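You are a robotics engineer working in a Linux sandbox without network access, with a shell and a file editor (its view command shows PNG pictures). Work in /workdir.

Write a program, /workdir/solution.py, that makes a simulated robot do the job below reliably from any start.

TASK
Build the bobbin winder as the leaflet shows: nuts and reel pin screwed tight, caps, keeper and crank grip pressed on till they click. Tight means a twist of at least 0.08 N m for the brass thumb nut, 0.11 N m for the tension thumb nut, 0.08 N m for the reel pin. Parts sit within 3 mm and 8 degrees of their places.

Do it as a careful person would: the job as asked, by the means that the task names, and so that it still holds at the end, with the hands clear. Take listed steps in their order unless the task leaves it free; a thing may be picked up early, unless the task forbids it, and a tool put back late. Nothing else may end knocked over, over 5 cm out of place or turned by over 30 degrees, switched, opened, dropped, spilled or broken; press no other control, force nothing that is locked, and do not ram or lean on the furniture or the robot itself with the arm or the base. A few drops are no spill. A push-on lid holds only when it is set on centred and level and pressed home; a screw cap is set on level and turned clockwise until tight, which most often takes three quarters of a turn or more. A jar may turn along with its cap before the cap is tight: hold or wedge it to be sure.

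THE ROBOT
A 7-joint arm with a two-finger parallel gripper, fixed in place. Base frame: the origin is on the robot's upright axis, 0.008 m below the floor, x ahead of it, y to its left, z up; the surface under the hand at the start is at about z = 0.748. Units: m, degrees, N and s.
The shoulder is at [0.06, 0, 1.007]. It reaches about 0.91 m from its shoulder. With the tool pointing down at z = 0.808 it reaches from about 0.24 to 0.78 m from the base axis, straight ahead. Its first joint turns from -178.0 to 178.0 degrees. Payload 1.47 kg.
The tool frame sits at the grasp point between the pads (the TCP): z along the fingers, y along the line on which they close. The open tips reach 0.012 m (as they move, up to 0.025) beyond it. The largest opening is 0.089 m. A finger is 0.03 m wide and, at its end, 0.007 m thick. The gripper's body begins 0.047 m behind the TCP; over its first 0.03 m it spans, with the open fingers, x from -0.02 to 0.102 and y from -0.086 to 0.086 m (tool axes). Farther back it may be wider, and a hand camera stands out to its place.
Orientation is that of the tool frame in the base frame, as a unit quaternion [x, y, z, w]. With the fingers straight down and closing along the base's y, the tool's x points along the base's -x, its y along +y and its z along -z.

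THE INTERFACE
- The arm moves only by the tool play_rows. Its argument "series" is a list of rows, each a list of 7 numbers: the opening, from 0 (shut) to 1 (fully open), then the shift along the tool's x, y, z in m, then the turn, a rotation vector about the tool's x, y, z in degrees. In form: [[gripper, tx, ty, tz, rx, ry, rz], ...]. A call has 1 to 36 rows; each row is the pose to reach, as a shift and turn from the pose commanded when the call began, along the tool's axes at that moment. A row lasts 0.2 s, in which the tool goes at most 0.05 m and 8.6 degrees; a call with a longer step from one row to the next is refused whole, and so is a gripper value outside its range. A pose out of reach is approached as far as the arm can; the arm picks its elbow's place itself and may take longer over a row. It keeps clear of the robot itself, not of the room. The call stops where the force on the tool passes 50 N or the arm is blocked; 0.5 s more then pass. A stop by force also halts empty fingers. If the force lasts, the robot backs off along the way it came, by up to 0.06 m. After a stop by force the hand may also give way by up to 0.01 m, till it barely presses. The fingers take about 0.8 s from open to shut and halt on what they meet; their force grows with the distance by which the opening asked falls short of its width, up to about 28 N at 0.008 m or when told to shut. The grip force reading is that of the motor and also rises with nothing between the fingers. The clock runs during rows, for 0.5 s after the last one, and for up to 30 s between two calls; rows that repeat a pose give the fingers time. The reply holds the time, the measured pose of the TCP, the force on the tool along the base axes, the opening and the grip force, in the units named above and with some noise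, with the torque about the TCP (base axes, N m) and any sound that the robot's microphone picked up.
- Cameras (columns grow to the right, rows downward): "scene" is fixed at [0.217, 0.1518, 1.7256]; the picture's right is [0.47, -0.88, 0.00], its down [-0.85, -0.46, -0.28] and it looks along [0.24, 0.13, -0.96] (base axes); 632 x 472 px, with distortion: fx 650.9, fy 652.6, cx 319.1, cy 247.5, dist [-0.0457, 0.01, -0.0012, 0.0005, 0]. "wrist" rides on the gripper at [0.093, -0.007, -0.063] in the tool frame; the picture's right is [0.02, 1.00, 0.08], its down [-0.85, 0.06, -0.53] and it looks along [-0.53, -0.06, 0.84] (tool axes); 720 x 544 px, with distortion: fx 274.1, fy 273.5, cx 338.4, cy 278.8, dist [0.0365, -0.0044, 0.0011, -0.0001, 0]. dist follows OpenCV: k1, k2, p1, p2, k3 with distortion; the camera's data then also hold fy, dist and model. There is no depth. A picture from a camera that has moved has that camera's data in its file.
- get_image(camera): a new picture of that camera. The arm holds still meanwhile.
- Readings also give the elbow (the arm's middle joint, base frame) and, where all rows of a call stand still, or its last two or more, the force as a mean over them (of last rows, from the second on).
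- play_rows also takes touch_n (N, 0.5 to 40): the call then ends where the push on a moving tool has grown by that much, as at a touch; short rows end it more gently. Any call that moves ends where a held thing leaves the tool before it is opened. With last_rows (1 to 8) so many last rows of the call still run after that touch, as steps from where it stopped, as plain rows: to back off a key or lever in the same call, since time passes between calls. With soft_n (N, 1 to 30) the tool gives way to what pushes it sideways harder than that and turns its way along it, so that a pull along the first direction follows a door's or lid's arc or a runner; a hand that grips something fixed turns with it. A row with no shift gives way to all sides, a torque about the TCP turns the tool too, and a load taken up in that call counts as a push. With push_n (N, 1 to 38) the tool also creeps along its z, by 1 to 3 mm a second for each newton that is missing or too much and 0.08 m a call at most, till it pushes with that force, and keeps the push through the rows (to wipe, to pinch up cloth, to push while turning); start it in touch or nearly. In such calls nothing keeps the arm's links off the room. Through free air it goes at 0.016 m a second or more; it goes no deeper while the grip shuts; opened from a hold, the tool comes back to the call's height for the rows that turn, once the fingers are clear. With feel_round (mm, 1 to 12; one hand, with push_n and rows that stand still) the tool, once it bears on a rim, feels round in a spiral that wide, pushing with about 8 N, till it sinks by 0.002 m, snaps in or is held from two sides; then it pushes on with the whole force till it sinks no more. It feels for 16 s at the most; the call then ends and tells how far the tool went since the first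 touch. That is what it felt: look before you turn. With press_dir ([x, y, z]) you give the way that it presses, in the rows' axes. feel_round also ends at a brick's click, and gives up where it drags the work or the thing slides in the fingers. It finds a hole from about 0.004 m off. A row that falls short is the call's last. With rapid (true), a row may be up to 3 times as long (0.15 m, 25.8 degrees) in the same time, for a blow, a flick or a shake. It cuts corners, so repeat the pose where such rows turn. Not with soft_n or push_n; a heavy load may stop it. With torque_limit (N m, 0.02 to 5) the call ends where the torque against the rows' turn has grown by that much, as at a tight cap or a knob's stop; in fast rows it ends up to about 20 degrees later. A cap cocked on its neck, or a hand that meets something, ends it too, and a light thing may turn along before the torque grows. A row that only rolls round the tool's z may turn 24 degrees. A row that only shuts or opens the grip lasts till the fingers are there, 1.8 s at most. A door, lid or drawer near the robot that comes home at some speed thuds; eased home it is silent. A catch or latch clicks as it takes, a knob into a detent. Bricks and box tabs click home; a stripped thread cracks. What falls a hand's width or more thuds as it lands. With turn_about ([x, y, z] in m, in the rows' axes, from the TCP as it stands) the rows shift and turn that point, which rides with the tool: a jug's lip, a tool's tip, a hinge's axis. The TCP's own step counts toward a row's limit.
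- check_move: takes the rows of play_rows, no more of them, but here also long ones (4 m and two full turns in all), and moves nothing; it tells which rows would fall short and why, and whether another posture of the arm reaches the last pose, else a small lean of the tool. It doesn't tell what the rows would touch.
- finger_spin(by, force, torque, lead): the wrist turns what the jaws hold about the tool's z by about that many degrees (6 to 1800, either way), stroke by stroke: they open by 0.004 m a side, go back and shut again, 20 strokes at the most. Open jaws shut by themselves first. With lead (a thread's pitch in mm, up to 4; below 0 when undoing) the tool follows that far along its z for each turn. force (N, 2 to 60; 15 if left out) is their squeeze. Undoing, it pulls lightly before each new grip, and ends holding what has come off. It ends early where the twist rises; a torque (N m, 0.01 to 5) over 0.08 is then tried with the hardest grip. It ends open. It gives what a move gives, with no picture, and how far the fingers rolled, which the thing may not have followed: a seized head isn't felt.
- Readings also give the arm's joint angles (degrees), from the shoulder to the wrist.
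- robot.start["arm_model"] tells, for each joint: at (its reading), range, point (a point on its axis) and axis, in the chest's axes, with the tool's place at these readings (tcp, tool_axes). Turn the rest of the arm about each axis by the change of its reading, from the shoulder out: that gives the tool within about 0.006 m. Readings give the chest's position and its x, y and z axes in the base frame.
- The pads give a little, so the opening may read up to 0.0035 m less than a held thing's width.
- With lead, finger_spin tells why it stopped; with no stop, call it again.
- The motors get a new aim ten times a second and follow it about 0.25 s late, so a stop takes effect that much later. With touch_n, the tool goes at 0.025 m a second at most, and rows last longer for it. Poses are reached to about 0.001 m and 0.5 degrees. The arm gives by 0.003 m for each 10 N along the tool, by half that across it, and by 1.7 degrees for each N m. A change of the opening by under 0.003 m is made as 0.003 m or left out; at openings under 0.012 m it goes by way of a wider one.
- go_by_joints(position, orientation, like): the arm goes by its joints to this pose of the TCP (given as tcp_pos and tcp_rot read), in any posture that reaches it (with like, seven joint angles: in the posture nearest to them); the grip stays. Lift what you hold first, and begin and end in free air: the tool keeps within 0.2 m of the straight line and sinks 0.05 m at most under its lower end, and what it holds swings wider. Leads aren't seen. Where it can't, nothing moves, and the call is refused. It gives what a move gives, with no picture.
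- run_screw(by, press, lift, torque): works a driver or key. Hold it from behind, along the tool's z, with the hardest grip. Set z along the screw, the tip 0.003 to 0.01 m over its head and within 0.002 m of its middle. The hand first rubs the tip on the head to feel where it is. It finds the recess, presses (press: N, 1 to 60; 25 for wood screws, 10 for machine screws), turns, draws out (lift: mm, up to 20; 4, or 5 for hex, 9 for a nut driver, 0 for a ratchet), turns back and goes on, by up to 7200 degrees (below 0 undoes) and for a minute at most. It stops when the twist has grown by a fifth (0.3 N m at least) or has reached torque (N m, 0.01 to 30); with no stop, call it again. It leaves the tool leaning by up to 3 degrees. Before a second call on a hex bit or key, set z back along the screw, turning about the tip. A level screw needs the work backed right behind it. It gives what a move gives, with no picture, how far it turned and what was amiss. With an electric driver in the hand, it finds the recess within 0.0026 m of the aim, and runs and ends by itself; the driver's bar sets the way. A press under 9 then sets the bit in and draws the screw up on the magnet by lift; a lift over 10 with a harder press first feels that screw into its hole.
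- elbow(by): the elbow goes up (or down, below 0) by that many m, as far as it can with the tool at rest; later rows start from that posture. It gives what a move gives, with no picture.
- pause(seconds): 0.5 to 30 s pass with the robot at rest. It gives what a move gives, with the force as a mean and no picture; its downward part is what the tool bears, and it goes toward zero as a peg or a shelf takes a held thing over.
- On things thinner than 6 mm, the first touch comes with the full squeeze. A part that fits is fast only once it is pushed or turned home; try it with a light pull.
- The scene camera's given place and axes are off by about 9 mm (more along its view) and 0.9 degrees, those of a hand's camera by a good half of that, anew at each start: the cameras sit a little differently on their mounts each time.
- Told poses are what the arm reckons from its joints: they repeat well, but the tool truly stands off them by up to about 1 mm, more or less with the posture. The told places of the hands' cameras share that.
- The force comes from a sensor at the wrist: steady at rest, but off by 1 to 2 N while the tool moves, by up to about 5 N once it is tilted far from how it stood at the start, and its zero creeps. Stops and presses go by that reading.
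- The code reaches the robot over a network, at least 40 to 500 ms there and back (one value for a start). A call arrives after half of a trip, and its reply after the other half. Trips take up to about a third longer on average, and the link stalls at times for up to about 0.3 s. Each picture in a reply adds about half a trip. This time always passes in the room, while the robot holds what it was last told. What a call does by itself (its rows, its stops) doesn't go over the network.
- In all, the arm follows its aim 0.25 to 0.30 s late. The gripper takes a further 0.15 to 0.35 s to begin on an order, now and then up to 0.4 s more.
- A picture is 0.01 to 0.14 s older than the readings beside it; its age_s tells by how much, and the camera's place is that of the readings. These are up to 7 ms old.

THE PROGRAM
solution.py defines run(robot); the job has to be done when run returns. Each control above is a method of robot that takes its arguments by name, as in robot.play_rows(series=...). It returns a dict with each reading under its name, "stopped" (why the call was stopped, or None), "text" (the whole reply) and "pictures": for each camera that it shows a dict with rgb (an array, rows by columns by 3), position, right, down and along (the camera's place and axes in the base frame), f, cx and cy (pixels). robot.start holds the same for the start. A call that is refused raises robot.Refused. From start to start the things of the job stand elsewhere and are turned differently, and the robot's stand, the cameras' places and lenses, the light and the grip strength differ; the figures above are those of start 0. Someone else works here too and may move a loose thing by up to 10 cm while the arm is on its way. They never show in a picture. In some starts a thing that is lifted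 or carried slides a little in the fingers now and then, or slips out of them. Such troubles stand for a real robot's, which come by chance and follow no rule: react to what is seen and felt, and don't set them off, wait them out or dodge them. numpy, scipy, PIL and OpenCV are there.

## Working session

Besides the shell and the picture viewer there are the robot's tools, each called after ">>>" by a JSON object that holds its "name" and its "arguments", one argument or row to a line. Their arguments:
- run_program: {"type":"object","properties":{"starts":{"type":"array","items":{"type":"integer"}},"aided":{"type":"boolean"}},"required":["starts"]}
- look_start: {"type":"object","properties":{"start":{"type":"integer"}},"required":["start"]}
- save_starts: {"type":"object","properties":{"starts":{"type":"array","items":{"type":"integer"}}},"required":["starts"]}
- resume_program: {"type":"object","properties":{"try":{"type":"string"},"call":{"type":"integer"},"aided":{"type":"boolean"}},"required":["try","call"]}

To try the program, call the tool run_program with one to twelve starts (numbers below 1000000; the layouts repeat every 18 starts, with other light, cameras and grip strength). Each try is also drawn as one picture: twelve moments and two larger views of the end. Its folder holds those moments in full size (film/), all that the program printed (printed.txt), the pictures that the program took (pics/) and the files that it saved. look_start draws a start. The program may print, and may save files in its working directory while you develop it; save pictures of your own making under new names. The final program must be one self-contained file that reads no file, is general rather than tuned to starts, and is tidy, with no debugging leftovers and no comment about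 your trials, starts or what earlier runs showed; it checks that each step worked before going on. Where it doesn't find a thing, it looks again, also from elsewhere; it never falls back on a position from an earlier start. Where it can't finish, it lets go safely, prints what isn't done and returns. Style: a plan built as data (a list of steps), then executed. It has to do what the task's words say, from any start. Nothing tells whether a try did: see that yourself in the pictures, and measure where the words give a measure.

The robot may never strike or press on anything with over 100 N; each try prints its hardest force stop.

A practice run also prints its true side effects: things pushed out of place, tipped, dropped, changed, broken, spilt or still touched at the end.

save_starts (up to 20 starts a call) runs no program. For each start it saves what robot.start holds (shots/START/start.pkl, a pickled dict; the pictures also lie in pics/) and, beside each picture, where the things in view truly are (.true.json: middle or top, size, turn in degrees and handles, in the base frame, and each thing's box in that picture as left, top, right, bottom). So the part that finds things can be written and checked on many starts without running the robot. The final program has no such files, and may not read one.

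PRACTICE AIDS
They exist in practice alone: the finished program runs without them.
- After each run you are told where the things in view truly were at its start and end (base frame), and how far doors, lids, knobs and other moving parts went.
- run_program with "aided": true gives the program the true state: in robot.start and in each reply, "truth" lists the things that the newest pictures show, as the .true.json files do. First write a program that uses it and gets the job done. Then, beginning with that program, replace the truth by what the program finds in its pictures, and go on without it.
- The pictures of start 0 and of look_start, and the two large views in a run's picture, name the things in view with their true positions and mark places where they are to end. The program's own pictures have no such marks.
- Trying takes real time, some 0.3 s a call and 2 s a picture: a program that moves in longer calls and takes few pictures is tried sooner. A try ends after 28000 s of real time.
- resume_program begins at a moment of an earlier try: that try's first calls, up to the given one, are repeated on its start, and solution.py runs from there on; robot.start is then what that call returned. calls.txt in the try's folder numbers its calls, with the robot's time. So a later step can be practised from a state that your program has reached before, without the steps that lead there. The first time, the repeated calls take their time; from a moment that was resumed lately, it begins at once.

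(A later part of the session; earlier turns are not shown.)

>>> {"name": "run_program", "arguments": {
  "starts": [3102,4002,4020,4008,4026,3996,3999,4003,4005,4006,4009,4012],
  "aided": true
}}

```text
start 3102: the program ran to its end; ended at 126 s after 61 calls; force stops 0; side effects: none; picture: runs/067_start3102/film.png
truly, at the start (base frame, m): winder base middle [0.494, 0.296, 0.757], turned -47.0 degrees; spacer collar middle [0.595, 0.087, 0.742], turned 142.0 degrees; spacer collar middle [0.497, 0.441, 0.735], turned 12.0 degrees; spacer collar middle [0.274, 0.252, 0.741], turned 17.0 degrees; hand wheel middle [0.35, 0.487, 0.751], turned 143.0 degrees; idler wheel middle [0.357, 0.275, 0.738], turned -45.0 degrees; spindle pulley middle [0.494, 0.135, 0.748], turned 32.0 degrees; bobbin middle [0.804, 0.242, 0.737], turned 53.0 degrees; tension disc middle [0.571, 0.108, 0.746], turned -35.0 degrees; tension disc middle [0.628, 0.069, 0.746], turned 154.0 degrees; tension spring middle [0.236, 0.338, 0.743], turned -52.0 degrees; felt washer middle [0.694, 0.167, 0.747], turned -26.0 degrees; thread reel middle [0.429, 0.223, 0.755], turned 133.0 degrees; brass thumb nut middle [0.59, 0.325, 0.737], turned -14.0 degrees; crank grip middle [0.404, 0.597, 0.738], turned -139.0 degrees; idler cap middle [0.302, 0.424, 0.743], turned -121.0 degrees
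truly, at the end (base frame, m): winder base middle [0.494, 0.296, 0.757], turned -47.0 degrees; spacer collar middle [0.595, 0.087, 0.742], turned 142.0 degrees; spacer collar middle [0.497, 0.441, 0.735], turned 12.0 degrees; spacer collar middle [0.274, 0.252, 0.741], turned 17.0 degrees; hand wheel middle [0.35, 0.487, 0.751], turned 143.0 degrees; spindle pulley middle [0.494, 0.135, 0.748], turned 32.0 degrees; bobbin middle [0.804, 0.242, 0.737], turned 53.0 degrees; tension disc middle [0.571, 0.108, 0.746], turned -35.0 degrees; tension disc middle [0.628, 0.069, 0.746], turned 154.0 degrees; tension spring middle [0.236, 0.338, 0.743], turned -52.0 degrees; felt washer middle [0.694, 0.167, 0.747], turned -26.0 degrees; brass thumb nut middle [0.59, 0.325, 0.737], turned -14.0 degrees; crank grip middle [0.404, 0.597, 0.738], turned -139.0 degrees; idler cap middle [0.302, 0.424, 0.743], turned -121.0 degrees; bobbin keeper middle [0.535, 0.064, 0.744], turned 15.0 degrees; tension thumb nut middle [0.655, 0.215, 0.743], turned 122.0 degrees
base [ 1.5 -0.5] 0.3 0.4 boards 2 missing []
odd bobbin keeper 9000.0 0 0 [537.  63. 744.]
odd tension thumb nut 9000.0 0 0 [656. 214. 743.]
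odd reel pin 9000.0 0 0 [675. 259. 776.]
odd reel cap 9000.0 0 0 [757. 230. 743.]

start 4002: the program ran to its end; ended at 118 s after 51 calls; force stops 0; side effects: none; picture: runs/067_start4002/film.png
truly, at the start (base frame, m): winder base middle [0.494, 0.296, 0.757], turned -47.0 degrees; spacer collar middle [0.595, 0.087, 0.742], turned 142.0 degrees; spacer collar middle [0.497, 0.441, 0.735], turned 12.0 degrees; spacer collar middle [0.274, 0.252, 0.741], turned 17.0 degrees; hand wheel middle [0.35, 0.487, 0.751], turned 143.0 degrees; idler wheel middle [0.357, 0.275, 0.738], turned -45.0 degrees; spindle pulley middle [0.494, 0.135, 0.748], turned 32.0 degrees; bobbin middle [0.804, 0.242, 0.737], turned 53.0 degrees; tension disc middle [0.571, 0.108, 0.746], turned -35.0 degrees; tension disc middle [0.628, 0.069, 0.746], turned 154.0 degrees; tension spring middle [0.236, 0.338, 0.743], turned -52.0 degrees; felt washer middle [0.694, 0.167, 0.747], turned -26.0 degrees; thread reel middle [0.429, 0.223, 0.755], turned 133.0 degrees; brass thumb nut middle [0.59, 0.325, 0.737], turned -14.0 degrees; crank grip middle [0.404, 0.597, 0.738], turned -139.0 degrees; idler cap middle [0.302, 0.424, 0.743], turned -121.0 degrees
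truly, at the end (base frame, m): winder base middle [0.494, 0.296, 0.757], turned -47.0 degrees; spacer collar middle [0.595, 0.087, 0.742], turned 142.0 degrees; spacer collar middle [0.497, 0.441, 0.735], turned 12.0 degrees; spacer collar middle [0.274, 0.252, 0.741], turned 17.0 degrees; hand wheel middle [0.35, 0.487, 0.751], turned 143.0 degrees; idler wheel middle [0.357, 0.275, 0.738], turned -45.0 degrees; spindle pulley middle [0.494, 0.135, 0.748], turned 32.0 degrees; bobbin middle [0.804, 0.242, 0.737], turned 53.0 degrees; tension disc middle [0.571, 0.108, 0.746], turned -35.0 degrees; tension disc middle [0.628, 0.069, 0.746], turned 154.0 degrees; tension spring middle [0.236, 0.338, 0.743], turned -52.0 degrees; felt washer middle [0.694, 0.167, 0.747], turned -26.0 degrees; thread reel middle [0.429, 0.223, 0.755], turned 133.0 degrees; brass thumb nut middle [0.59, 0.325, 0.737], turned -14.0 degrees; crank grip middle [0.404, 0.597, 0.738], turned -139.0 degrees; idler cap middle [0.302, 0.424, 0.743], turned -121.0 degrees
base [ 0.2 -0.8] 0.4 -0.5 boards 2 missing []
odd bobbin keeper 9000.0 0 0 [534.  64. 743.]
odd tension thumb nut 9000.0 0 0 [655. 214. 742.]
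odd reel pin 9000.0 0 0 [673. 260. 775.]
odd reel cap 9000.0 0 0 [756. 230. 742.]

start 4020: the program ran to its end; ended at 114 s after 51 calls; force stops 0; side effects: none; picture: runs/067_start4020/film.png
truly, at the start (base frame, m): winder base middle [0.494, 0.296, 0.757], turned -47.0 degrees; spacer collar middle [0.595, 0.087, 0.742], turned 142.0 degrees; spacer collar middle [0.497, 0.441, 0.735], turned 12.0 degrees; spacer collar middle [0.274, 0.252, 0.741], turned 17.0 degrees; hand wheel middle [0.35, 0.487, 0.751], turned 143.0 degrees; idler wheel middle [0.357, 0.275, 0.738], turned -45.0 degrees; spindle pulley middle [0.494, 0.135, 0.748], turned 32.0 degrees; bobbin middle [0.804, 0.242, 0.737], turned 53.0 degrees; tension disc middle [0.571, 0.108, 0.746], turned -35.0 degrees; tension disc middle [0.628, 0.069, 0.746], turned 154.0 degrees; tension spring middle [0.236, 0.338, 0.743], turned -52.0 degrees; felt washer middle [0.694, 0.167, 0.747], turned -26.0 degrees; thread reel middle [0.429, 0.223, 0.755], turned 133.0 degrees; brass thumb nut middle [0.59, 0.325, 0.737], turned -14.0 degrees; crank grip middle [0.404, 0.597, 0.738], turned -139.0 degrees; idler cap middle [0.302, 0.424, 0.743], turned -121.0 degrees
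truly, at the end (base frame, m): winder base middle [0.494, 0.296, 0.757], turned -47.0 degrees; spacer collar middle [0.595, 0.087, 0.742], turned 142.0 degrees; spacer collar middle [0.497, 0.441, 0.735], turned 12.0 degrees; spacer collar middle [0.274, 0.252, 0.741], turned 17.0 degrees; hand wheel middle [0.35, 0.487, 0.751], turned 143.0 degrees; idler wheel middle [0.357, 0.275, 0.738], turned -45.0 degrees; spindle pulley middle [0.494, 0.135, 0.748], turned 32.0 degrees; bobbin middle [0.804, 0.242, 0.737], turned 53.0 degrees; tension disc middle [0.571, 0.108, 0.746], turned -35.0 degrees; tension disc middle [0.628, 0.069, 0.746], turned 154.0 degrees; felt washer middle [0.694, 0.167, 0.747], turned -26.0 degrees; thread reel middle [0.429, 0.223, 0.755], turned 133.0 degrees; brass thumb nut middle [0.59, 0.325, 0.737], turned -14.0 degrees; crank grip middle [0.404, 0.597, 0.738], turned -139.0 degrees; bobbin keeper middle [0.535, 0.064, 0.744], turned 15.0 degrees; tension thumb nut middle [0.655, 0.215, 0.743], turned 122.0 degrees
base [ 0.2 -0.1] 0.5 0.7 boards 2 missing []
odd bobbin keeper 9000.0 0 0 [535.  64. 744.]
odd tension thumb nut 9000.0 0 0 [655. 215. 743.]
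odd reel pin 9000.0 0 0 [674. 260. 776.]
odd reel cap 9000.0 0 0 [756. 231. 743.]

start 4008: the program ran to its end; ended at 178 s after 69 calls; force stops 0; side effects: none; picture: runs/067_start4008/film.png
truly, at the start (base frame, m): winder base middle [0.449, 0.315, 0.77], turned -44.0 degrees; spacer collar middle [0.328, 0.326, 0.749], turned -120.0 degrees; spacer collar middle [0.311, 0.387, 0.749], turned 159.0 degrees; spacer collar middle [0.26, 0.449, 0.755], turned -155.0 degrees; hand wheel middle [0.433, 0.464, 0.758], turned -46.0 degrees; idler wheel middle [0.244, 0.301, 0.752], turned 57.0 degrees; spindle pulley middle [0.358, 0.24, 0.761], turned 145.0 degrees; bobbin middle [0.473, 0.193, 0.751], turned 149.0 degrees; tension disc middle [0.495, 0.115, 0.759], turned -47.0 degrees; tension disc middle [0.545, 0.075, 0.759], turned -49.0 degrees; tension spring middle [0.568, 0.136, 0.757], turned -24.0 degrees; felt washer middle [0.615, 0.158, 0.76], turned -49.0 degrees; thread reel middle [0.373, 0.166, 0.768], turned -79.0 degrees; brass thumb nut middle [0.174, 0.433, 0.757], turned 110.0 degrees; crank grip middle [0.526, 0.352, 0.752], turned -4.0 degrees; idler cap middle [0.413, 0.242, 0.751], turned 107.0 degrees
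truly, at the end (base frame, m): winder base middle [0.449, 0.315, 0.77], turned -44.0 degrees; spacer collar middle [0.328, 0.326, 0.749], turned -120.0 degrees; spacer collar middle [0.311, 0.387, 0.749], turned 159.0 degrees; spacer collar middle [0.26, 0.449, 0.755], turned -155.0 degrees; hand wheel middle [0.433, 0.464, 0.758], turned -46.0 degrees; idler wheel middle [0.244, 0.301, 0.752], turned 57.0 degrees; spindle pulley middle [0.358, 0.24, 0.761], turned 145.0 degrees; bobbin middle [0.473, 0.193, 0.751], turned 149.0 degrees; tension disc middle [0.495, 0.115, 0.759], turned -47.0 degrees; tension disc middle [0.545, 0.075, 0.759], turned -49.0 degrees; tension spring middle [0.568, 0.136, 0.757], turned -24.0 degrees; felt washer middle [0.615, 0.158, 0.76], turned -49.0 degrees; thread reel middle [0.373, 0.166, 0.768], turned -79.0 degrees; brass thumb nut middle [0.174, 0.433, 0.757], turned 110.0 degrees; crank grip middle [0.526, 0.352, 0.752], turned -4.0 degrees; idler cap middle [0.413, 0.242, 0.751], turned 107.0 degrees
base [-0.1 -0.2] -0.1 0.2 boards 2 missing []
odd bobbin keeper 9000.0 0 0 [647. 210. 757.]
odd tension thumb nut 9000.0 0 0 [413. 134. 750.]
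odd reel pin 9000.0 0 0 [616. 234. 786.]
odd reel cap 9000.0 0 0 [291. 341. 751.]

start 4026: the program ran to its end; ended at 133 s after 57 calls; force stops 0; side effects: none; picture: runs/067_start4026/film.png
truly, at the start (base frame, m): winder base middle [0.449, 0.315, 0.77], turned -44.0 degrees; spacer collar middle [0.328, 0.327, 0.749], turned -120.0 degrees; spacer collar middle [0.311, 0.387, 0.749], turned 159.0 degrees; spacer collar middle [0.26, 0.449, 0.755], turned -155.0 degrees; hand wheel middle [0.433, 0.464, 0.758], turned -46.0 degrees; idler wheel middle [0.244, 0.301, 0.752], turned 57.0 degrees; spindle pulley middle [0.358, 0.24, 0.761], turned 145.0 degrees; bobbin middle [0.473, 0.193, 0.751], turned 149.0 degrees; tension disc middle [0.495, 0.116, 0.759], turned -47.0 degrees; tension disc middle [0.545, 0.075, 0.759], turned -49.0 degrees; tension spring middle [0.568, 0.136, 0.757], turned -24.0 degrees; felt washer middle [0.615, 0.159, 0.76], turned -49.0 degrees; thread reel middle [0.372, 0.166, 0.768], turned -79.0 degrees; brass thumb nut middle [0.174, 0.433, 0.757], turned 110.0 degrees; crank grip middle [0.526, 0.352, 0.752], turned -4.0 degrees; idler cap middle [0.413, 0.242, 0.751], turned 107.0 degrees
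truly, at the end (base frame, m): winder base middle [0.449, 0.315, 0.77], turned -44.0 degrees; spacer collar middle [0.328, 0.327, 0.749], turned -120.0 degrees; spacer collar middle [0.311, 0.387, 0.749], turned 159.0 degrees; spacer collar middle [0.26, 0.449, 0.755], turned -155.0 degrees; hand wheel middle [0.433, 0.464, 0.758], turned -46.0 degrees; idler wheel middle [0.244, 0.301, 0.752], turned 57.0 degrees; spindle pulley middle [0.358, 0.24, 0.761], turned 145.0 degrees; bobbin middle [0.473, 0.193, 0.751], turned 149.0 degrees; tension disc middle [0.495, 0.116, 0.759], turned -47.0 degrees; tension disc middle [0.545, 0.075, 0.759], turned -49.0 degrees; tension spring middle [0.568, 0.136, 0.757], turned -24.0 degrees; felt washer middle [0.615, 0.159, 0.76], turned -49.0 degrees; thread reel middle [0.372, 0.166, 0.768], turned -79.0 degrees; brass thumb nut middle [0.174, 0.433, 0.757], turned 110.0 degrees; crank grip middle [0.526, 0.352, 0.752], turned -4.0 degrees; idler cap middle [0.413, 0.242, 0.751], turned 107.0 degrees
base [-0.1 -0.3] -0.1 0.4 boards 2 missing []
odd bobbin keeper 9000.0 0 0 [647. 211. 757.]
odd tension thumb nut 9000.0 0 0 [413. 134. 751.]
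odd reel pin 9000.0 0 0 [616. 234. 787.]
odd reel cap 9000.0 0 0 [290. 341. 751.]

start 3996: the program ran to its end; ended at 128 s after 52 calls; force stops 0; side effects: none; picture: runs/067_start3996/film.png
truly, at the start (base frame, m): winder base middle [0.467, 0.29, 0.774], turned -34.0 degrees; spacer collar middle [0.394, 0.24, 0.752], turned -127.0 degrees; spacer collar middle [0.491, 0.424, 0.752], turned 7.0 degrees; spacer collar middle [0.485, 0.377, 0.752], turned 163.0 degrees; hand wheel middle [0.348, 0.512, 0.767], turned -33.0 degrees; idler wheel middle [0.379, 0.446, 0.761], turned -25.0 degrees; spindle pulley middle [0.325, 0.232, 0.764], turned 177.0 degrees; bobbin middle [0.322, 0.308, 0.754], turned -35.0 degrees; tension disc middle [0.524, 0.107, 0.763], turned 135.0 degrees; tension disc middle [0.572, 0.056, 0.763], turned -34.0 degrees; tension spring middle [0.46, 0.144, 0.754], turned 15.0 degrees; felt washer middle [0.661, 0.137, 0.763], turned -36.0 degrees; thread reel middle [0.564, 0.326, 0.772], turned -66.0 degrees; brass thumb nut middle [0.444, 0.605, 0.753], turned -54.0 degrees; crank grip middle [0.614, 0.28, 0.755], turned 136.0 degrees; idler cap middle [0.261, 0.319, 0.76], turned 96.0 degrees
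truly, at the end (base frame, m): winder base middle [0.467, 0.29, 0.774], turned -34.0 degrees; spacer collar middle [0.394, 0.24, 0.752], turned -127.0 degrees; spacer collar middle [0.491, 0.424, 0.752], turned 7.0 degrees; spacer collar middle [0.485, 0.377, 0.752], turned 163.0 degrees; hand wheel middle [0.348, 0.512, 0.767], turned -33.0 degrees; idler wheel middle [0.379, 0.446, 0.761], turned -25.0 degrees; spindle pulley middle [0.325, 0.232, 0.764], turned 177.0 degrees; bobbin middle [0.322, 0.308, 0.754], turned -35.0 degrees; tension disc middle [0.524, 0.107, 0.763], turned 135.0 degrees; tension disc middle [0.572, 0.056, 0.763], turned -34.0 degrees; tension spring middle [0.46, 0.144, 0.754], turned 15.0 degrees; felt washer middle [0.661, 0.137, 0.763], turned -36.0 degrees; thread reel middle [0.564, 0.326, 0.772], turned -66.0 degrees; brass thumb nut middle [0.444, 0.605, 0.753], turned -54.0 degrees; crank grip middle [0.614, 0.28, 0.755], turned 136.0 degrees; idler cap middle [0.261, 0.319, 0.76], turned 96.0 degrees
base [0.6 0.3] -0.1 -0.2 boards 2 missing []
odd bobbin keeper 9000.0 0 0 [347. 193. 755.]
odd tension thumb nut 9000.0 0 0 [420. 205. 754.]
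odd reel pin 9000.0 0 0 [662. 233. 793.]
odd reel cap 9000.0 0 0 [397. 116. 754.]

start 3999: the program ran to its end; ended at 172 s after 69 calls; force stops 0; side effects: none; picture: runs/067_start3999/film.png
truly, at the start (base frame, m): winder base middle [0.552, 0.218, 0.762], turned -42.0 degrees; spacer collar middle [0.45, 0.123, 0.74], turned 72.0 degrees; spacer collar middle [0.626, 0.313, 0.74], turned -136.0 degrees; spacer collar middle [0.328, 0.282, 0.746], turned 148.0 degrees; hand wheel middle [0.406, 0.433, 0.755], turned -83.0 degrees; idler wheel middle [0.286, 0.255, 0.749], turned -73.0 degrees; spindle pulley middle [0.391, 0.19, 0.753], turned -11.0 degrees; bobbin middle [0.452, 0.19, 0.742], turned 3.0 degrees; tension disc middle [0.62, 0.05, 0.751], turned -37.0 degrees; tension disc middle [0.67, 0.001, 0.751], turned 125.0 degrees; tension spring middle [0.713, -0.047, 0.743], turned -49.0 degrees; felt washer middle [0.752, 0.087, 0.752], turned -56.0 degrees; thread reel middle [0.684, 0.241, 0.76], turned 146.0 degrees; brass thumb nut middle [0.574, 0.329, 0.742], turned 72.0 degrees; crank grip middle [0.498, 0.101, 0.744], turned 11.0 degrees; idler cap middle [0.444, 0.345, 0.748], turned 3.0 degrees
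truly, at the end (base frame, m): winder base middle [0.552, 0.218, 0.762], turned -42.0 degrees; spacer collar middle [0.45, 0.123, 0.74], turned 72.0 degrees; spacer collar middle [0.626, 0.313, 0.74], turned -136.0 degrees; spacer collar middle [0.328, 0.282, 0.746], turned 148.0 degrees; hand wheel middle [0.406, 0.433, 0.755], turned -83.0 degrees; idler wheel middle [0.286, 0.255, 0.749], turned -73.0 degrees; spindle pulley middle [0.391, 0.19, 0.753], turned -11.0 degrees; bobbin middle [0.452, 0.19, 0.742], turned 3.0 degrees; tension disc middle [0.62, 0.05, 0.751], turned -37.0 degrees; tension disc middle [0.67, 0.001, 0.751], turned 125.0 degrees; felt washer middle [0.752, 0.087, 0.752], turned -56.0 degrees; thread reel middle [0.684, 0.241, 0.76], turned 146.0 degrees; brass thumb nut middle [0.574, 0.329, 0.742], turned 72.0 degrees; crank grip middle [0.498, 0.101, 0.744], turned 11.0 degrees; idler cap middle [0.444, 0.345, 0.748], turned 3.0 degrees; bobbin keeper middle [0.674, 0.288, 0.743], turned -34.0 degrees
base [-0.8  0.2] 0.4 -0.2 boards 2 missing ['bobbin keeper']
odd tension thumb nut 9000.0 0 0 [701. 114. 747.]
odd reel pin 9000.0 0 0 [766. 160. 781.]
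odd reel cap 9000.0 0 34 [748.  29. 747.]

start 4003: the program ran to its end; ended at 127 s after 51 calls; force stops 0; side effects: none; picture: runs/067_start4003/film.png
truly, at the start (base frame, m): winder base middle [0.48, 0.21, 0.773], turned -81.0 degrees; spacer collar middle [0.396, 0.109, 0.751], turned 54.0 degrees; spacer collar middle [0.373, 0.323, 0.751], turned -52.0 degrees; spacer collar middle [0.391, 0.257, 0.751], turned 44.0 degrees; hand wheel middle [0.463, 0.436, 0.767], turned 45.0 degrees; idler wheel middle [0.347, 0.385, 0.76], turned 80.0 degrees; spindle pulley middle [0.273, 0.147, 0.764], turned -79.0 degrees; bobbin middle [0.357, 0.185, 0.753], turned 43.0 degrees; tension disc middle [0.38, 0.033, 0.762], turned 102.0 degrees; tension disc middle [0.381, -0.038, 0.762], turned -71.0 degrees; tension spring middle [0.333, 0.098, 0.753], turned 176.0 degrees; felt washer middle [0.501, -0.035, 0.763], turned 117.0 degrees; thread reel middle [0.672, -0.025, 0.771], turned -70.0 degrees; brass thumb nut middle [0.44, 0.38, 0.759], turned 161.0 degrees; crank grip middle [0.304, 0.233, 0.754], turned 94.0 degrees; idler cap middle [0.307, 0.153, 0.753], turned 100.0 degrees
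truly, at the end (base frame, m): winder base middle [0.48, 0.21, 0.774], turned -81.0 degrees; spacer collar middle [0.396, 0.109, 0.751], turned 54.0 degrees; spacer collar middle [0.373, 0.323, 0.751], turned -52.0 degrees; spacer collar middle [0.391, 0.257, 0.751], turned 44.0 degrees; hand wheel middle [0.463, 0.436, 0.767], turned 45.0 degrees; idler wheel middle [0.347, 0.385, 0.76], turned 80.0 degrees; spindle pulley middle [0.273, 0.147, 0.764], turned -79.0 degrees; bobbin middle [0.357, 0.185, 0.753], turned 43.0 degrees; tension disc middle [0.38, 0.033, 0.762], turned 102.0 degrees; tension disc middle [0.381, -0.038, 0.762], turned -71.0 degrees; tension spring middle [0.333, 0.098, 0.753], turned 176.0 degrees; felt washer middle [0.501, -0.035, 0.763], turned 117.0 degrees; thread reel middle [0.672, -0.025, 0.771], turned -70.0 degrees; brass thumb nut middle [0.44, 0.38, 0.759], turned 161.0 degrees; crank grip middle [0.304, 0.233, 0.754], turned 94.0 degrees; idler cap middle [0.307, 0.153, 0.753], turned 100.0 degrees
base [-0.   0.2] 0.4 -0.3 boards 2 missing []
odd bobbin keeper 9000.0 0 0 [558. 242. 753.]
odd tension thumb nut 9000.0 0 0 [483.  -1. 758.]
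odd reel pin 9000.0 0 0 [583.  50. 792.]
odd reel cap 9000.0 0 0 [571. 302. 753.]

start 4005: the program ran to its end; ended at 122 s after 51 calls; force stops 0; side effects: none; picture: runs/067_start4005/film.png
truly, at the start (base frame, m): winder base middle [0.45, 0.29, 0.769], turned -49.0 degrees; spacer collar middle [0.42, 0.092, 0.748], turned 120.0 degrees; spacer collar middle [0.302, 0.239, 0.748], turned -93.0 degrees; spacer collar middle [0.509, 0.355, 0.748], turned 154.0 degrees; hand wheel middle [0.322, 0.472, 0.762], turned -100.0 degrees; idler wheel middle [0.261, 0.396, 0.757], turned 99.0 degrees; spindle pulley middle [0.224, 0.469, 0.76], turned 63.0 degrees; bobbin middle [0.749, 0.196, 0.75], turned 68.0 degrees; tension disc middle [0.523, 0.066, 0.758], turned 129.0 degrees; tension disc middle [0.572, 0.027, 0.758], turned -22.0 degrees; tension spring middle [0.319, 0.203, 0.75], turned 142.0 degrees; felt washer middle [0.641, 0.112, 0.759], turned 152.0 degrees; thread reel middle [0.607, 0.152, 0.772], turned 120.0 degrees; brass thumb nut middle [0.13, 0.315, 0.755], turned -175.0 degrees; crank grip middle [0.221, 0.379, 0.757], turned -71.0 degrees; idler cap middle [0.227, 0.415, 0.756], turned 175.0 degrees
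truly, at the end (base frame, m): winder base middle [0.45, 0.29, 0.769], turned -49.0 degrees; spacer collar middle [0.42, 0.092, 0.748], turned 120.0 degrees; spacer collar middle [0.302, 0.239, 0.748], turned -93.0 degrees; spacer collar middle [0.509, 0.355, 0.748], turned 154.0 degrees; hand wheel middle [0.322, 0.472, 0.762], turned -100.0 degrees; idler wheel middle [0.261, 0.396, 0.757], turned 99.0 degrees; spindle pulley middle [0.224, 0.469, 0.76], turned 63.0 degrees; bobbin middle [0.749, 0.196, 0.75], turned 68.0 degrees; tension disc middle [0.523, 0.066, 0.758], turned 129.0 degrees; tension disc middle [0.572, 0.027, 0.758], turned -22.0 degrees; tension spring middle [0.319, 0.203, 0.75], turned 142.0 degrees; felt washer middle [0.641, 0.112, 0.759], turned 152.0 degrees; thread reel middle [0.607, 0.152, 0.772], turned 120.0 degrees; brass thumb nut middle [0.13, 0.315, 0.755], turned -175.0 degrees; crank grip middle [0.221, 0.379, 0.757], turned -71.0 degrees; idler cap middle [0.227, 0.415, 0.756], turned 175.0 degrees
base [ 0.1 -2. ] 0.4 -0.9 boards 2 missing []
odd tension thumb nut 9000.0 0 0 [361. 246. 749.]
odd reel pin 9000.0 0 0 [627. 198. 785.]
odd reel cap 9000.0 0 0 [439. 151. 750.]

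start 4006: the program ran to its end; ended at 140 s after 56 calls; force stops 0; side effects: none; picture: runs/067_start4006/film.png
truly, at the start (base frame, m): winder base middle [0.419, -0.142, 0.773], turned -97.0 degrees; spacer collar middle [0.505, -0.051, 0.753], turned 71.0 degrees; spacer collar middle [0.257, 0.126, 0.753], turned -9.0 degrees; spacer collar middle [0.239, -0.229, 0.753], turned 136.0 degrees; hand wheel middle [0.459, 0.118, 0.767], turned -14.0 degrees; idler wheel middle [0.252, -0.086, 0.756], turned 145.0 degrees; spindle pulley middle [0.258, 0.161, 0.764], turned -158.0 degrees; bobbin middle [0.302, -0.294, 0.76], turned -73.0 degrees; tension disc middle [0.356, -0.308, 0.763], turned 88.0 degrees; tension disc middle [0.358, -0.371, 0.763], turned -87.0 degrees; tension spring middle [0.335, -0.216, 0.755], turned 124.0 degrees; felt washer middle [0.467, -0.368, 0.763], turned -77.0 degrees; thread reel middle [0.33, -0.172, 0.771], turned -70.0 degrees; brass thumb nut middle [0.362, -0.09, 0.754], turned 121.0 degrees; crank grip middle [0.463, -0.005, 0.756], turned -14.0 degrees; idler cap middle [0.251, -0.002, 0.755], turned -179.0 degrees
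truly, at the end (base frame, m): winder base middle [0.419, -0.142, 0.773], turned -97.0 degrees; spacer collar middle [0.257, 0.126, 0.753], turned -9.0 degrees; spacer collar middle [0.239, -0.229, 0.753], turned 136.0 degrees; idler wheel middle [0.252, -0.086, 0.756], turned 145.0 degrees; spindle pulley middle [0.258, 0.161, 0.764], turned -158.0 degrees; bobbin middle [0.302, -0.294, 0.76], turned -73.0 degrees; tension disc middle [0.356, -0.308, 0.763], turned 88.0 degrees; tension disc middle [0.358, -0.371, 0.763], turned -87.0 degrees; tension spring middle [0.335, -0.216, 0.755], turned 124.0 degrees; felt washer middle [0.467, -0.368, 0.763], turned -77.0 degrees; thread reel middle [0.33, -0.172, 0.771], turned -70.0 degrees; brass thumb nut middle [0.362, -0.09, 0.754], turned 121.0 degrees; idler cap middle [0.251, -0.002, 0.755], turned -179.0 degrees; bobbin keeper middle [0.656, -0.406, 0.755], turned 64.0 degrees; tension thumb nut middle [0.549, -0.419, 0.754], turned -157.0 degrees; reel pin middle [0.516, -0.277, 0.79], turned 137.0 degrees
base [ 0.4 -0.6] 0.1 0.4 boards 2 missing []
odd bobbin keeper 9000.0 0 0 [ 656. -406.  756.]
odd tension thumb nut 9000.0 0 0 [ 550. -420.  755.]
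odd reel pin 9000.0 0 0 [ 517. -277.  791.]
odd reel cap 9000.0 0 0 [295. -35. 755.]

start 4009: the program ran to its end; ended at 187 s after 67 calls; force stops 0; side effects: none; picture: runs/067_start4009/film.png
truly, at the start (base frame, m): winder base middle [0.504, 0.22, 0.758], turned -3.0 degrees; spacer collar middle [0.721, 0.519, 0.736], turned -40.0 degrees; spacer collar middle [0.611, 0.554, 0.736], turned -149.0 degrees; spacer collar middle [0.495, 0.322, 0.736], turned 103.0 degrees; hand wheel middle [0.491, 0.453, 0.752], turned -70.0 degrees; idler wheel middle [0.625, 0.364, 0.739], turned -59.0 degrees; spindle pulley middle [0.601, 0.435, 0.755], turned -151.0 degrees; bobbin middle [0.462, 0.36, 0.738], turned -7.0 degrees; tension disc middle [0.448, 0.067, 0.747], turned -94.0 degrees; tension disc middle [0.447, -0.003, 0.747], turned -73.0 degrees; tension spring middle [0.648, 0.244, 0.738], turned -13.0 degrees; felt washer middle [0.566, -0.005, 0.747], turned -74.0 degrees; thread reel middle [0.748, -0.019, 0.756], turned 126.0 degrees; brass thumb nut middle [0.569, 0.328, 0.738], turned -43.0 degrees; crank grip middle [0.661, 0.177, 0.739], turned -15.0 degrees; idler cap middle [0.447, 0.525, 0.744], turned 12.0 degrees
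truly, at the end (base frame, m): winder base middle [0.504, 0.22, 0.758], turned -3.0 degrees; spacer collar middle [0.721, 0.519, 0.736], turned -40.0 degrees; spacer collar middle [0.611, 0.554, 0.736], turned -149.0 degrees; spacer collar middle [0.495, 0.322, 0.736], turned 103.0 degrees; hand wheel middle [0.491, 0.453, 0.752], turned -70.0 degrees; idler wheel middle [0.625, 0.364, 0.739], turned -59.0 degrees; spindle pulley middle [0.601, 0.435, 0.755], turned -151.0 degrees; bobbin middle [0.462, 0.36, 0.738], turned -7.0 degrees; tension disc middle [0.448, 0.067, 0.747], turned -94.0 degrees; tension disc middle [0.447, -0.003, 0.747], turned -73.0 degrees; tension spring middle [0.648, 0.244, 0.738], turned -13.0 degrees; felt washer middle [0.566, -0.005, 0.747], turned -74.0 degrees; thread reel middle [0.748, -0.019, 0.756], turned 126.0 degrees; brass thumb nut middle [0.569, 0.328, 0.738], turned -43.0 degrees; crank grip middle [0.661, 0.177, 0.739], turned -15.0 degrees; idler cap middle [0.447, 0.525, 0.744], turned 12.0 degrees
base [-0.2  0.3] -0.2 0.1 boards 2 missing []
odd bobbin keeper 9000.0 0 0 [434. 153. 739.]
odd tension thumb nut 9000.0 0 0 [644.   2. 743.]
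odd reel pin 9000.0 0 0 [633.  64. 777.]
odd reel cap 9000.0 0 0 [581. 141. 738.]

start 4012: the program ran to its end; ended at 143 s after 56 calls; force stops 0; side effects: none; picture: runs/067_start4012/film.png
truly, at the start (base frame, m): winder base middle [0.476, 0.16, 0.766], turned -52.0 degrees; spacer collar middle [0.272, 0.276, 0.751], turned 58.0 degrees; spacer collar middle [0.253, 0.221, 0.745], turned 81.0 degrees; spacer collar middle [0.268, 0.329, 0.751], turned 60.0 degrees; hand wheel middle [0.432, 0.407, 0.76], turned 94.0 degrees; idler wheel middle [0.5, 0.517, 0.748], turned 147.0 degrees; spindle pulley middle [0.366, 0.106, 0.757], turned 0.0 degrees; bobbin middle [0.337, 0.14, 0.747], turned 103.0 degrees; tension disc middle [0.565, 0.027, 0.755], turned 134.0 degrees; tension disc middle [0.609, -0.019, 0.755], turned -36.0 degrees; tension spring middle [0.585, -0.119, 0.747], turned -81.0 degrees; felt washer middle [0.689, 0.055, 0.756], turned 124.0 degrees; thread reel middle [0.616, 0.193, 0.764], turned 157.0 degrees; brass thumb nut middle [0.402, 0.34, 0.753], turned 93.0 degrees; crank grip middle [0.618, 0.264, 0.748], turned -25.0 degrees; idler cap middle [0.605, 0.071, 0.753], turned 7.0 degrees
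truly, at the end (base frame, m): winder base middle [0.476, 0.16, 0.766], turned -52.0 degrees; spacer collar middle [0.272, 0.276, 0.751], turned 58.0 degrees; spacer collar middle [0.253, 0.221, 0.745], turned 81.0 degrees; spacer collar middle [0.268, 0.329, 0.751], turned 60.0 degrees; hand wheel middle [0.432, 0.407, 0.76], turned 94.0 degrees; idler wheel middle [0.5, 0.517, 0.748], turned 147.0 degrees; spindle pulley middle [0.366, 0.106, 0.757], turned 0.0 degrees; bobbin middle [0.337, 0.14, 0.747], turned 103.0 degrees; tension disc middle [0.565, 0.027, 0.755], turned 134.0 degrees; felt washer middle [0.689, 0.055, 0.756], turned 124.0 degrees; thread reel middle [0.616, 0.193, 0.764], turned 157.0 degrees; brass thumb nut middle [0.402, 0.34, 0.753], turned 93.0 degrees; crank grip middle [0.618, 0.264, 0.748], turned -25.0 degrees; idler cap middle [0.605, 0.071, 0.753], turned 7.0 degrees; bobbin keeper middle [0.338, 0.269, 0.754], turned 169.0 degrees; tension thumb nut middle [0.457, 0.022, 0.747], turned 59.0 degrees
base [ 0.2 -0.5] -0.3 -0.0 boards 2 missing []
odd tension thumb nut 9000.0 0 0 [457.  21. 747.]
odd reel pin 9000.0 0 0 [701. 129. 783.]
odd reel cap 9000.0 0 0 [535. 300. 748.]
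```

```bash
cd /workdir && cat src/*.py > solution.py && cat src/g_find.py && python3 pl.py runs/067_start3999 674,288,743 0 999 12 && cp v/a.png v/b.png && python3 pl.py runs/067_start3999 748,29,747 0 999 12
```

```text
# ---- Finding the parts ----

# Bounds on hue (degrees), saturation, and brightness against the paper's: nothing fits outside the outer two of four.
ANY = (-999, -998, 998, 999)
FINISHES = {
    "white": (ANY, (-1, 0, 0.16, 0.32), (0.35, 0.65, 8, 9)),
    "steel": (ANY, (-1, 0, 0.14, 0.30), (0.25, 0.42, 8, 9)),
    "grey": (ANY, (-1, 0, 0.20, 0.45), ANY),
    "black": (ANY, (-1, 0, 0.24, 0.42), (-1, 0, 0.45, 0.70)),
    "bore": (ANY, ANY, (-1, 0, 0.35, 0.75)),
    "brass": ((28, 36, 50, 58), (0.45, 0.62, 8, 9), ANY),
    "orange": ((-16, -6, 19, 25), (0.40, 0.55, 8, 9), ANY),
    "red": ((-27, -17, 14, 22), (0.40, 0.55, 8, 9), ANY),
    "green": ((120, 138, 170, 186), (0.10, 0.25, 8, 9), ANY),
    "blue": ((195, 205, 231, 243), (0.30, 0.50, 8, 9), ANY),
    "purple": ((237, 252, 296, 316), (0.05, 0.18, 8, 9), ANY),
    "timber": ((8, 18, 45, 55), (0.15, 0.28, 8, 9), ANY),
    "wood": ((13, 20, 36, 43), (0.26, 0.37, 0.64, 0.76), (0.18, 0.32, 8, 9)),
    "solid wood": ((13, 20, 36, 43), (0.20, 0.32, 0.64, 0.76), (0.15, 0.28, 8, 9)),
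}
# The outline by which a part is spotted, as (radius, height, finish): when upright, and when it lies on its side.
OUTLINES = {
    "spacer collar": ((7, 7.9, "white"), (6, 4, "white")),
    "spindle pulley": ((8.9, 11.8, "brass"), (7.5, 6, "brass")),
    "idler wheel": ((18, 8, "orange"), (18, 5, "orange")),
    "hand wheel": ((29.4, 10, "green"), (29.4, 5, "green")),
    "idler cap": ((6.8, 11, "red"), (6.5, 6, "red")),
    "brass thumb nut": ((8.9, 10.7, "brass"), (7, 5.4, "brass")),
    "crank grip": ((6.8, 24, "wood"), (7, 12.8, "wood")),
    "bobbin": ((10.2, 11.7, "steel"), (7, 5.8, "purple")),
    "bobbin keeper": ((6.3, 12, "white"), (6.5, 6.5, "white")),
    "tension disc": ((12, 1.5, "steel"), (12, 1.5, "steel")),
    "tension spring": ((6.3, 11.8, "steel"), (6, 5.9, "steel")),
    "tension thumb nut": ((10.95, 11, "black"), (8, 5.5, "black")),
    "reel pin": ((7.9, 16.4, "steel"), (3, 46.4, "steel")),
    "felt washer": ((13.9, 3.9, "red"), (13.9, 2, "red")),
    "thread reel": ((16, 46.8, "white"), (15, 23.4, "purple")),
    "reel cap": ((9.8, 11, "blue"), (8, 6, "blue")),
    "pin holder": ((9.3, 7.5, "wood"), (8, 4, "wood")),
}
# The lengths of the parts that look like rods when they lie.
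RODS = {"crank grip": 25.7, "reel pin": 60, "thread reel": 46.8}
SMOOTH_CAPS = ("idler cap", "bobbin keeper", "reel cap")
CAPS = SMOOTH_CAPS + ("crank grip",)
EITHER_WAY_UP = ("spacer collar", "brass thumb nut", "bobbin", "tension disc", "tension spring", "tension thumb nut",
                 "felt washer", "thread reel")
BOARD = 5.5
COILS = 4.85
HOLDERS = {"tension disc": (13.0,), "felt washer": (13.0,), "reel pin": ()}
Sighting = namedtuple("Sighting", "score body")


def in_hsv(colours):
    hsv = cv2.cvtColor(np.reshape(colours, (-1, 1, 3)).astype(np.float32), cv2.COLOR_RGB2HSV).reshape(np.shape(colours))
    hsv[..., 0] = (hsv[..., 0] + 40) % 360 - 40
    return hsv


def likeness(hsv, finish):
    """How well colours fit a finish, from 0 to 1."""
    match = np.ones(hsv.shape[:-1], np.float32)
    for channel, bounds in enumerate(FINISHES[finish]):
        if bounds is not ANY:
            match *= np.interp(hsv[..., channel], bounds, (0, 1, 1, 0))
    return match


def best_views(views, point, count=4):
    """The views that show a point in the finest detail."""
    fineness = np.array([view.fineness(point[None])[0] for view in views])
    return [views[k] for k in np.argsort(-fineness)[:count] if fineness[k] > 0.35 * fineness.max()]


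def edge_agreement(view, points, tangents, shifts):
    """How well the picture's edges run along these, in their weakest quarters above all."""
    pixels, normals = view.across(points, tangents)
    x, y = normals.T
    xx, xy, yy = np.moveaxis(view.slopes(points + shifts[:, None]), -1, 0)
    along = ((x * x - y * y) * (xx - yy) + 4 * x * y * xy) / (xx + yy + 0.12)
    spread = np.linalg.svd(pixels - pixels.mean(0), full_matrices=False)[0]
    quarter = np.round(bearing(spread.T) / 90) % 4
    return np.exp(np.mean([np.log(np.maximum(along[:, quarter == k].mean(1), 0.03)) for k in set(quarter)], 0))


def coil_agreement(view, spring, shifts):
    """How plainly the shading of a spring that is seen from its side comes and goes with its coils."""
    along, angles = np.linspace(0, 1, 24)[:, None], np.arange(-45, 46, 15)
    spokes = np.array([level(angle) for angle in angles]) @ spring.seen_from(view.eye)[0].T
    points = spring.foot + spring.radius * spokes + spring.height * along[..., None] * spring.axis
    shade = np.log(view.sample(view.project(points + shifts[:, None, None])).sum(-1) + 30)
    shade -= ndimage.gaussian_filter1d(shade, 2.5, axis=1)
    wave = np.exp(2j * np.pi * (COILS * along - angles / 360))
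    return ramp(np.abs((shade * wave).mean((1, 2))) / (shade.std((1, 2)) + 0.02), 0.08, 0.45)


def colour_agreement(view, body, shifts):
    """For each shift of a body, how well the picture's colours fit the finishes of its faces."""
    points, faces = body.faces(view.eye)
    finishes = np.array(body.shape.finishes)[faces]
    if body.name == "reel pin" and body.tilt > 45:
        finishes = np.where(finishes == "chrome", "steel", "chrome")
    told = view.sees(points) & (finishes != "chrome")
    if not told.any():
        return np.zeros(len(shifts))
    hsv = in_hsv(view.sample(view.project(points[told] + shifts[:, None])) / view.white)
    hsv[:, ~np.isin(finishes[told], ("black", "bore")), 2] /= view.shade
    matches = [likeness(hsv[:, finishes[told] == finish], finish) for finish in set(finishes[told])]
    match = np.average([m.mean(1) for m in matches], 0, [np.sqrt(m.shape[1]) for m in matches])
    if body.name in SMOOTH_CAPS and body.axis @ unit(view.eye - body.middle) > 0.5:
        axes = body.seen_from(view.eye)[0]
        crown = body.foot + body.height * body.axis + 2 * MM * np.array([level(a) for a in range(0, 360, 45)]) @ axes.T
        rough = view.slopes(crown + shifts[:, None]) @ [1, 0, 1]
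        match *= (0.4 / (rough + 0.4)).mean(1)
    return match


def agreement(views, body, shifts=np.zeros((1, 3))):
    """For each shift of a body, how well its edges and its colours agree with the pictures, from 0 to 1."""
    edge, colour, total = np.zeros(len(shifts)), np.zeros(len(shifts)), 1e-6
    for view in views:
        points, tangents = body.edges(view.eye)
        seen = view.sees(points)
        if seen.sum() >= 8:
            weight = seen.mean() ** 2
            if body.name == "tension spring" and 60 < body.tilt < 120:
                edge += weight * coil_agreement(view, body, shifts)
            else:
                edge += weight * edge_agreement(view, points[seen], tangents[seen], shifts)
            colour += weight * colour_agreement(view, body, shifts)
            total += weight
    return edge * colour / total ** 2


class Plan:
    """A region as seen from straight above, blended from all views, in focus at any chosen height."""

    def __init__(self, views, middle, heading, half_sizes, allowed, ground):
        self.views, self.allowed, self.ground, self.layers = views, allowed, ground, {}
        self.coarse = Chart(middle, heading, half_sizes, 8 * MM)
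        self.size = tuple(8 * n for n in self.coarse.shape[::-1])

    def point(self, index):
        return self.coarse.point((np.asarray(index) - 3.5) / 8)

    def grounded(self, sighting):
        """Marks a sighting down if its part would be inside something, or would float or be sunk wherever the edges lie."""
        points, free = sighting.body.hull(), self.allowed(sighting.body.middle)
        gap = np.clip(0, *((points[:, 2] - self.ground(points, margin)).min() for margin in (4 * MM, -5 * MM)))
        return sighting._replace(score=sighting.score * (0.4 + 0.6 * free * ramp(abs(gap), 3.5 * MM, 2 * MM)))

    def relief(self, body):
        """From 0 to 1, how clearly the views differ on the ground that a body would hide in some of them."""
        views, points = best_views(self.views, body.middle), body.middle + lattice(*[np.arange(-24, 25, 1.5)] * 2, [0])
        points[:, 2] = self.ground(points)
        seen = sum(view.sees(points) for view in views) == len(views)
        hidden = sum(body.hides(view.eye, points) for view in views)
        never, at_times = seen & (hidden == 0), seen & (hidden > 0) & (hidden < len(views))
        if not (np.any(never) and np.any(at_times)):
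            return 0.3
        shades = np.log(np.array([view.from_above(points)[0] for view in views]) + 10)
        spread = np.linalg.norm(np.ptp(shades - shades[:, never].mean(1, keepdims=True), axis=0), axis=-1)
        return ramp(np.median(spread[at_times]) - 1.5 * np.median(spread[never]), 0.0, 0.2)

    def blend(self, height):
        """The colours at that height (mm), one to the mm, mostly from the views that show them best."""
        points, colours, total = self.coarse.points + height * MM * UP, 0.0, 1e-9
        for view in self.views:
            weight = cv2.erode(view.fineness(points).astype(np.float32), np.ones((3, 3))) ** 4
            weight, pixels = (cv2.resize(m, self.size) for m in (weight, view.project(points).astype(np.float32)))
            colours = colours + weight[..., None] * cv2.remap(view.rgb, pixels, None, cv2.INTER_LINEAR)
            total = total + weight[..., None]
        return colours / total

    def layer(self, height):
        """Colours, and the strength and direction of edges, at that height (mm)."""
        height = 2 * round(height / 2)
        if height not in self.layers:
            colours = self.blend(height)
            xx, xy, yy = np.moveaxis(slopes_of(colours), -1, 0)
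            edges = np.stack([xx - yy, 2 * xy]) / (xx + yy + 0.06)
            self.layers[height] = in_hsv(colours / self.views[0].white).astype(np.float16), edges.astype(np.float16)
        return [stored.astype(np.float32) for stored in self.layers[height]]

    def discs(self, radius, height, finish):
        """How much each place looks like the middle of a disc of that radius (mm), height and finish."""
        hsv, edges = self.layer(height)
        y, x = np.indices((2 * int(radius) + 5,) * 2) - int(radius) - 2.0
        r, angle = np.hypot(x, y), np.arctan2(y, x)
        rim, face = ramp(np.abs(r - radius), 1.2, 0), 1.0 * (r < radius - 0.3) * (r > min(0.72 * radius, radius - 1.3))
        roundness = sum(cv2.filter2D(edge, -1, rim * wave(2 * angle) / rim.sum())
                        for edge, wave in zip(edges, (np.cos, np.sin)))
        return np.maximum(roundness, 0) * cv2.filter2D(likeness(hsv, finish), -1, face / face.sum())

    def blots(self, radius, height, finish):
        """How much each place looks like the middle of a blot of about that radius (mm), at that height and of that finish."""
        match = likeness(self.layer(height)[0], finish)
        return cv2.GaussianBlur(match, (0, 0), 0.5 * radius) - 1.2 * cv2.GaussianBlur(match, (0, 0), 1.2 * radius)

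    def rods(self, length, radius, height, finish):
        """How much each place looks like the middle of a lying rod of that size (mm), height and finish."""
        hsv, edges = self.layer(height)
        y, x = np.indices((int(length) // 2 * 2 + 11,) * 2) - int(length) // 2 - 5.0
        best = 0.0
        for angle in np.radians(np.arange(0, 180, 260 / length)):
            across, along = x * np.cos(angle) + y * np.sin(angle), y * np.cos(angle) - x * np.sin(angle)
            aligned = edges[0] * float(np.cos(2 * angle)) + edges[1] * float(np.sin(2 * angle))
            sides = [ramp(np.abs(sign * across - radius), 1.4, 0) * (np.abs(along) < 0.4 * length) for sign in (-1, 1)]
            ends = [-ramp(np.abs(sign * along - length / 2), 2.2, 0) * (np.abs(across) < 0.6 * radius) for sign in (-1, 1)]
            found = [np.maximum(cv2.filter2D(aligned, -1, line / np.abs(line).sum()), 0.02) for line in sides + ends]
            best = np.maximum(best, found[0] * found[1] * np.sqrt(found[2] * found[3]))
        return np.cbrt(best) * cv2.blur(likeness(hsv, finish), (int(1.5 * radius),) * 2)

    @cached_property
    def mat(self):
        """A mask of the blue mat, on which the parts of another job lie."""
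        blue = (likeness(self.layer(2)[0], "blue") > 0.3).astype(np.uint8)
        outlines = cv2.findContours(blue, cv2.RETR_EXTERNAL, cv2.CHAIN_APPROX_SIMPLE)[0]
        patches = [np.int32(cv2.boxPoints(cv2.minAreaRect(outline))) for outline in outlines if cv2.contourArea(outline) > 1500]
        return cv2.drawContours(0 * blue, patches, -1, 1, cv2.FILLED)

    def peaks(self, pattern, radius, heights, finish):
        """The places that look most like a pattern (discs, blots or rods) at any of the heights, the best first."""
        best = np.max([pattern(radius, height, finish) for height in heights], 0) * (1 - 0.7 * self.mat)
        spots = np.argwhere((best == cv2.dilate(best, np.ones((11, 11)))) & (best > 0.015))
        places = self.point(spots[np.argsort(-best[tuple(spots.T)])])
        return places[self.allowed(places)]


class Board(namedtuple("Board", "middle heading half_sizes")):
    def beyond(self, points):
        """How far points lie outside the board, as seen from above."""
        return (np.abs((points - self.middle) @ turn(UP, self.heading))[..., :2] - self.half_sizes).max(-1)


def find_boards(plan):
    """The two boards, told by their grain, which runs across the table's, and then by their edges."""
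    colours = plan.blend(BOARD)
    xx, _, yy = np.moveaxis(cv2.blur(slopes_of(cv2.GaussianBlur(colours, (0, 0), 1.2)), (7, 7)), -1, 0)
    grain = ((xx - yy) / (xx + yy + 1e-4) + 1) * likeness(in_hsv(colours / plan.views[0].white), "timber")
    image = np.dstack([np.sqrt(colours + 10), 0.6 * grain])
    fill, boards = cv2.blur(grain, (125, 290), borderType=cv2.BORDER_CONSTANT), []
    for _ in range(2):
        middle, fits = np.array(np.unravel_index(fill.argmax(), fill.shape)), []
        fill[:, max(middle[1] - 200, 0):middle[1] + 200] = -9
        offsets = np.moveaxis(np.mgrid[-190:191, -95:96], 0, -1)
        for yaw in np.arange(-12, 12.1, 0.5):
            index = (middle + offsets @ turn(UP, yaw)[:2, :2].T)[..., ::-1].astype(np.float32)
            patch = cv2.remap(image, index, None, cv2.INTER_LINEAR)
            sides, score = [], 0.0
            for profile, sizes in ((np.median(patch[:, 45:-45], 1), (260, 325)), (np.median(patch[65:-65], 0), (112, 145))):
                step = np.sqrt(np.linalg.norm(ndimage.gaussian_filter1d(profile, 1.2, axis=0, order=1), axis=1))
                onset = np.clip(15 * ndimage.gaussian_filter1d(profile[:, 3], 8, order=1), -0.4, 0.4)
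                pairs = np.tril(np.triu((step * onset)[:, None] - step * onset, sizes[0]), sizes[1])
                sides.append(np.array(np.unravel_index(pairs.argmax(), pairs.shape)) - len(step) // 2)
                score += pairs.max() / sizes[0]
            centre = plan.point(middle + turn(UP, yaw)[:2, :2] @ np.mean(sides, 1))
            fits.append((score, Board(centre, bearing(plan.coarse.axes[:, 0]) + yaw, np.ptp(sides, axis=1) * MM / 2)))
        boards.append(max(fits, key=lambda fit: fit[0])[1])
    return boards


def lattice(*stations):
    """All the points with these coordinates, given in mm."""
    return np.array(list(itertools.product(*stations)), float) * MM


def slide(views, body, shifts):
    """The best of these shifts of a body."""
    rates = agreement(views, body, shifts)
    return Sighting(rates.max(), body.posed(body.middle + shifts[rates.argmax()]))


def settle(views, body, turning=0.0):
    """Fits a roughly placed body to the pictures and rates it."""
    views = best_views(views, body.middle)
    across = np.linalg.svd(body.axis[None])[2][1:]
    body = fit_body(views, body, np.eye(3) * MM, turning * across if turning else ())
    return Sighting(agreement(views, body)[0], body)


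def signs_of_hole(views, cap):
    """Above 0 if the pictures show a dark hole in a cap's foot, below 0 if they show none, and 0 if they don't show it."""
    total, weights = 0.0, 0.1
    for view in views:
        axes, eye = cap.seen_from(view.eye)
        weight = (ramp(unit(eye)[2], -0.2, -0.7) * view.fineness(cap.foot[None])[0]) ** 2
        spots = cap.foot + lattice(np.linspace(-1.5, 1.5, 5), np.linspace(-1, 1, 5), [0]) @ axes.T
        left, middle, right = (view.from_above(spots + side * MM * axes[:, 1])[0].sum(1) + 10 for side in (-4, 0, 4))
        total, weights = total + weight * (0.65 - (middle / np.minimum(left, right)).min()), weights + weight
    return total / weights


def signs_of_seam(views, grip):
    """How much the crank grip's wood changes its shade where its hole ends inside."""
    changes = [0.0]
    for view in best_views(views, grip.middle):
        arc = np.array([level(angle) for angle in range(-50, 51, 10)]) @ grip.seen_from(view.eye)[0].T * grip.radius
        below, above = (np.log(view.from_above(grip.at(height) + arc)[0] + 10) for height in (14.3, 17.7))
        changes.append(np.linalg.norm(above - below, axis=1).mean())
    return np.mean(changes)


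def hole_end_first(views, cap):
    """Turns a cap round unless its foot is the end with the hole."""
    lying_grip = cap.name == "crank grip" and 45 < cap.tilt < 135
    return max(cap, cap.flipped(), key=lambda way: signs_of_hole(views, way) + (lying_grip and signs_of_seam(views, way)))


def spot_upright(plan, name, scale, count):
    """Looks at so many of the likeliest places for a part that stands."""
    radius, height, finish = OUTLINES[name][0]
    supports = scale * np.array((0, BOARD) + HOLDERS.get(name, ()))
    tries = []
    for place in plan.peaks(plan.discs, scale * radius, scale * height + np.r_[supports, scale * PLATE[2]], finish)[:count]:
        ground = (plan.ground(place) - place[2]) / MM
        shifts = lattice(np.arange(-4.5, 4.6, 1.5), np.arange(-4.5, 4.6, 1.5), [ground] if ground > 2 * BOARD else supports)
        tries.append(slide(best_views(plan.views, place), Body(name, place, UP, scale), shifts))
    sightings = [settle(plan.views, body) for score, body in tries if score > 0.1]
    if name == "pin holder":  # It must not take the place of a part that looks like it.
        return [Sighting(0.7 * score, body) for score, body in sightings]
    return sightings if name in HOLDERS else [plan.grounded(sighting) for sighting in sightings]


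def spot_fallen(plan, name, scale, places, tilts):
    """Looks at these places for a part that lies or leans."""
    height = OUTLINES[name][1][1]
    corners, sightings = SHAPES[name].corners - [0, height], []
    for place in places:
        views, tries = best_views(plan.views, place, 3), []
        grounds = (plan.ground(place + lattice((-8, 8), (-8, 8), [0])) - place[2]) / MM
        rises = np.unique(np.linspace(min(grounds), max(grounds), 3))
        shifts = lattice(np.arange(-9, 9.1, 1.5), np.arange(-3, 3.1, 1.5), rises)
        for tilt, yaw in itertools.product(np.radians(tilts), range(0, 360, 5 if name == "reel pin" else 20)):
            if yaw == 0 or np.sin(tilt) > 0.05:
                axis = np.cos(tilt) * UP + np.sin(tilt) * level(yaw)
                rest = (corners @ [np.sin(tilt), -np.cos(tilt)]).max()
                body = Body(name, place + scale * MM * (rest * UP - height * axis), axis, scale)
                tries.append(slide(views, body, shifts @ turn(UP, yaw).T))
        tries.sort(key=lambda sighting: -sighting.score)
        sightings += [settle(plan.views, body, 0.1 * (body.tilt < 179)) for _, body in tries[:4]]
    return [plan.grounded(sighting) for sighting in sightings]


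def share_out(sightings, wanted, least=0.15):
    """Gives each wanted name a place of its own, so that the sum of the scores is the highest."""
    places = []
    for sighting in sorted(sightings, key=lambda s: -s.score * np.sqrt(s.body.radius)):
        body = sighting.body
        place = next((p for p in places if apart(p[0].body.middle, body.middle) < 0.8 * (p[0].body.radius + body.radius)), None)
        if place:
            place.append(sighting)
        elif sighting.score > least:
            places.append([sighting])
    table = [[max((s for s in place if s.body.name == name), key=lambda s: s.score, default=Sighting(0.0, None))
              for place in places] for name in wanted]
    scores = np.array([[s.score for s in row] for row in table]).reshape(len(wanted), len(places))
    return [table[i][j] for i, j in zip(*linear_sum_assignment(scores ** 2, maximize=True)) if scores[i, j] > least]
0Traceback (most recent call last):
  File "/workdir/pl.py", line 11, in <module>
    save('a',grid([ims[k] for k in sorted(set(np.linspace(0,len(ims)-1,m).round().astype(int)))],6))
                   ~~~^^^
IndexError: list index out of range
```

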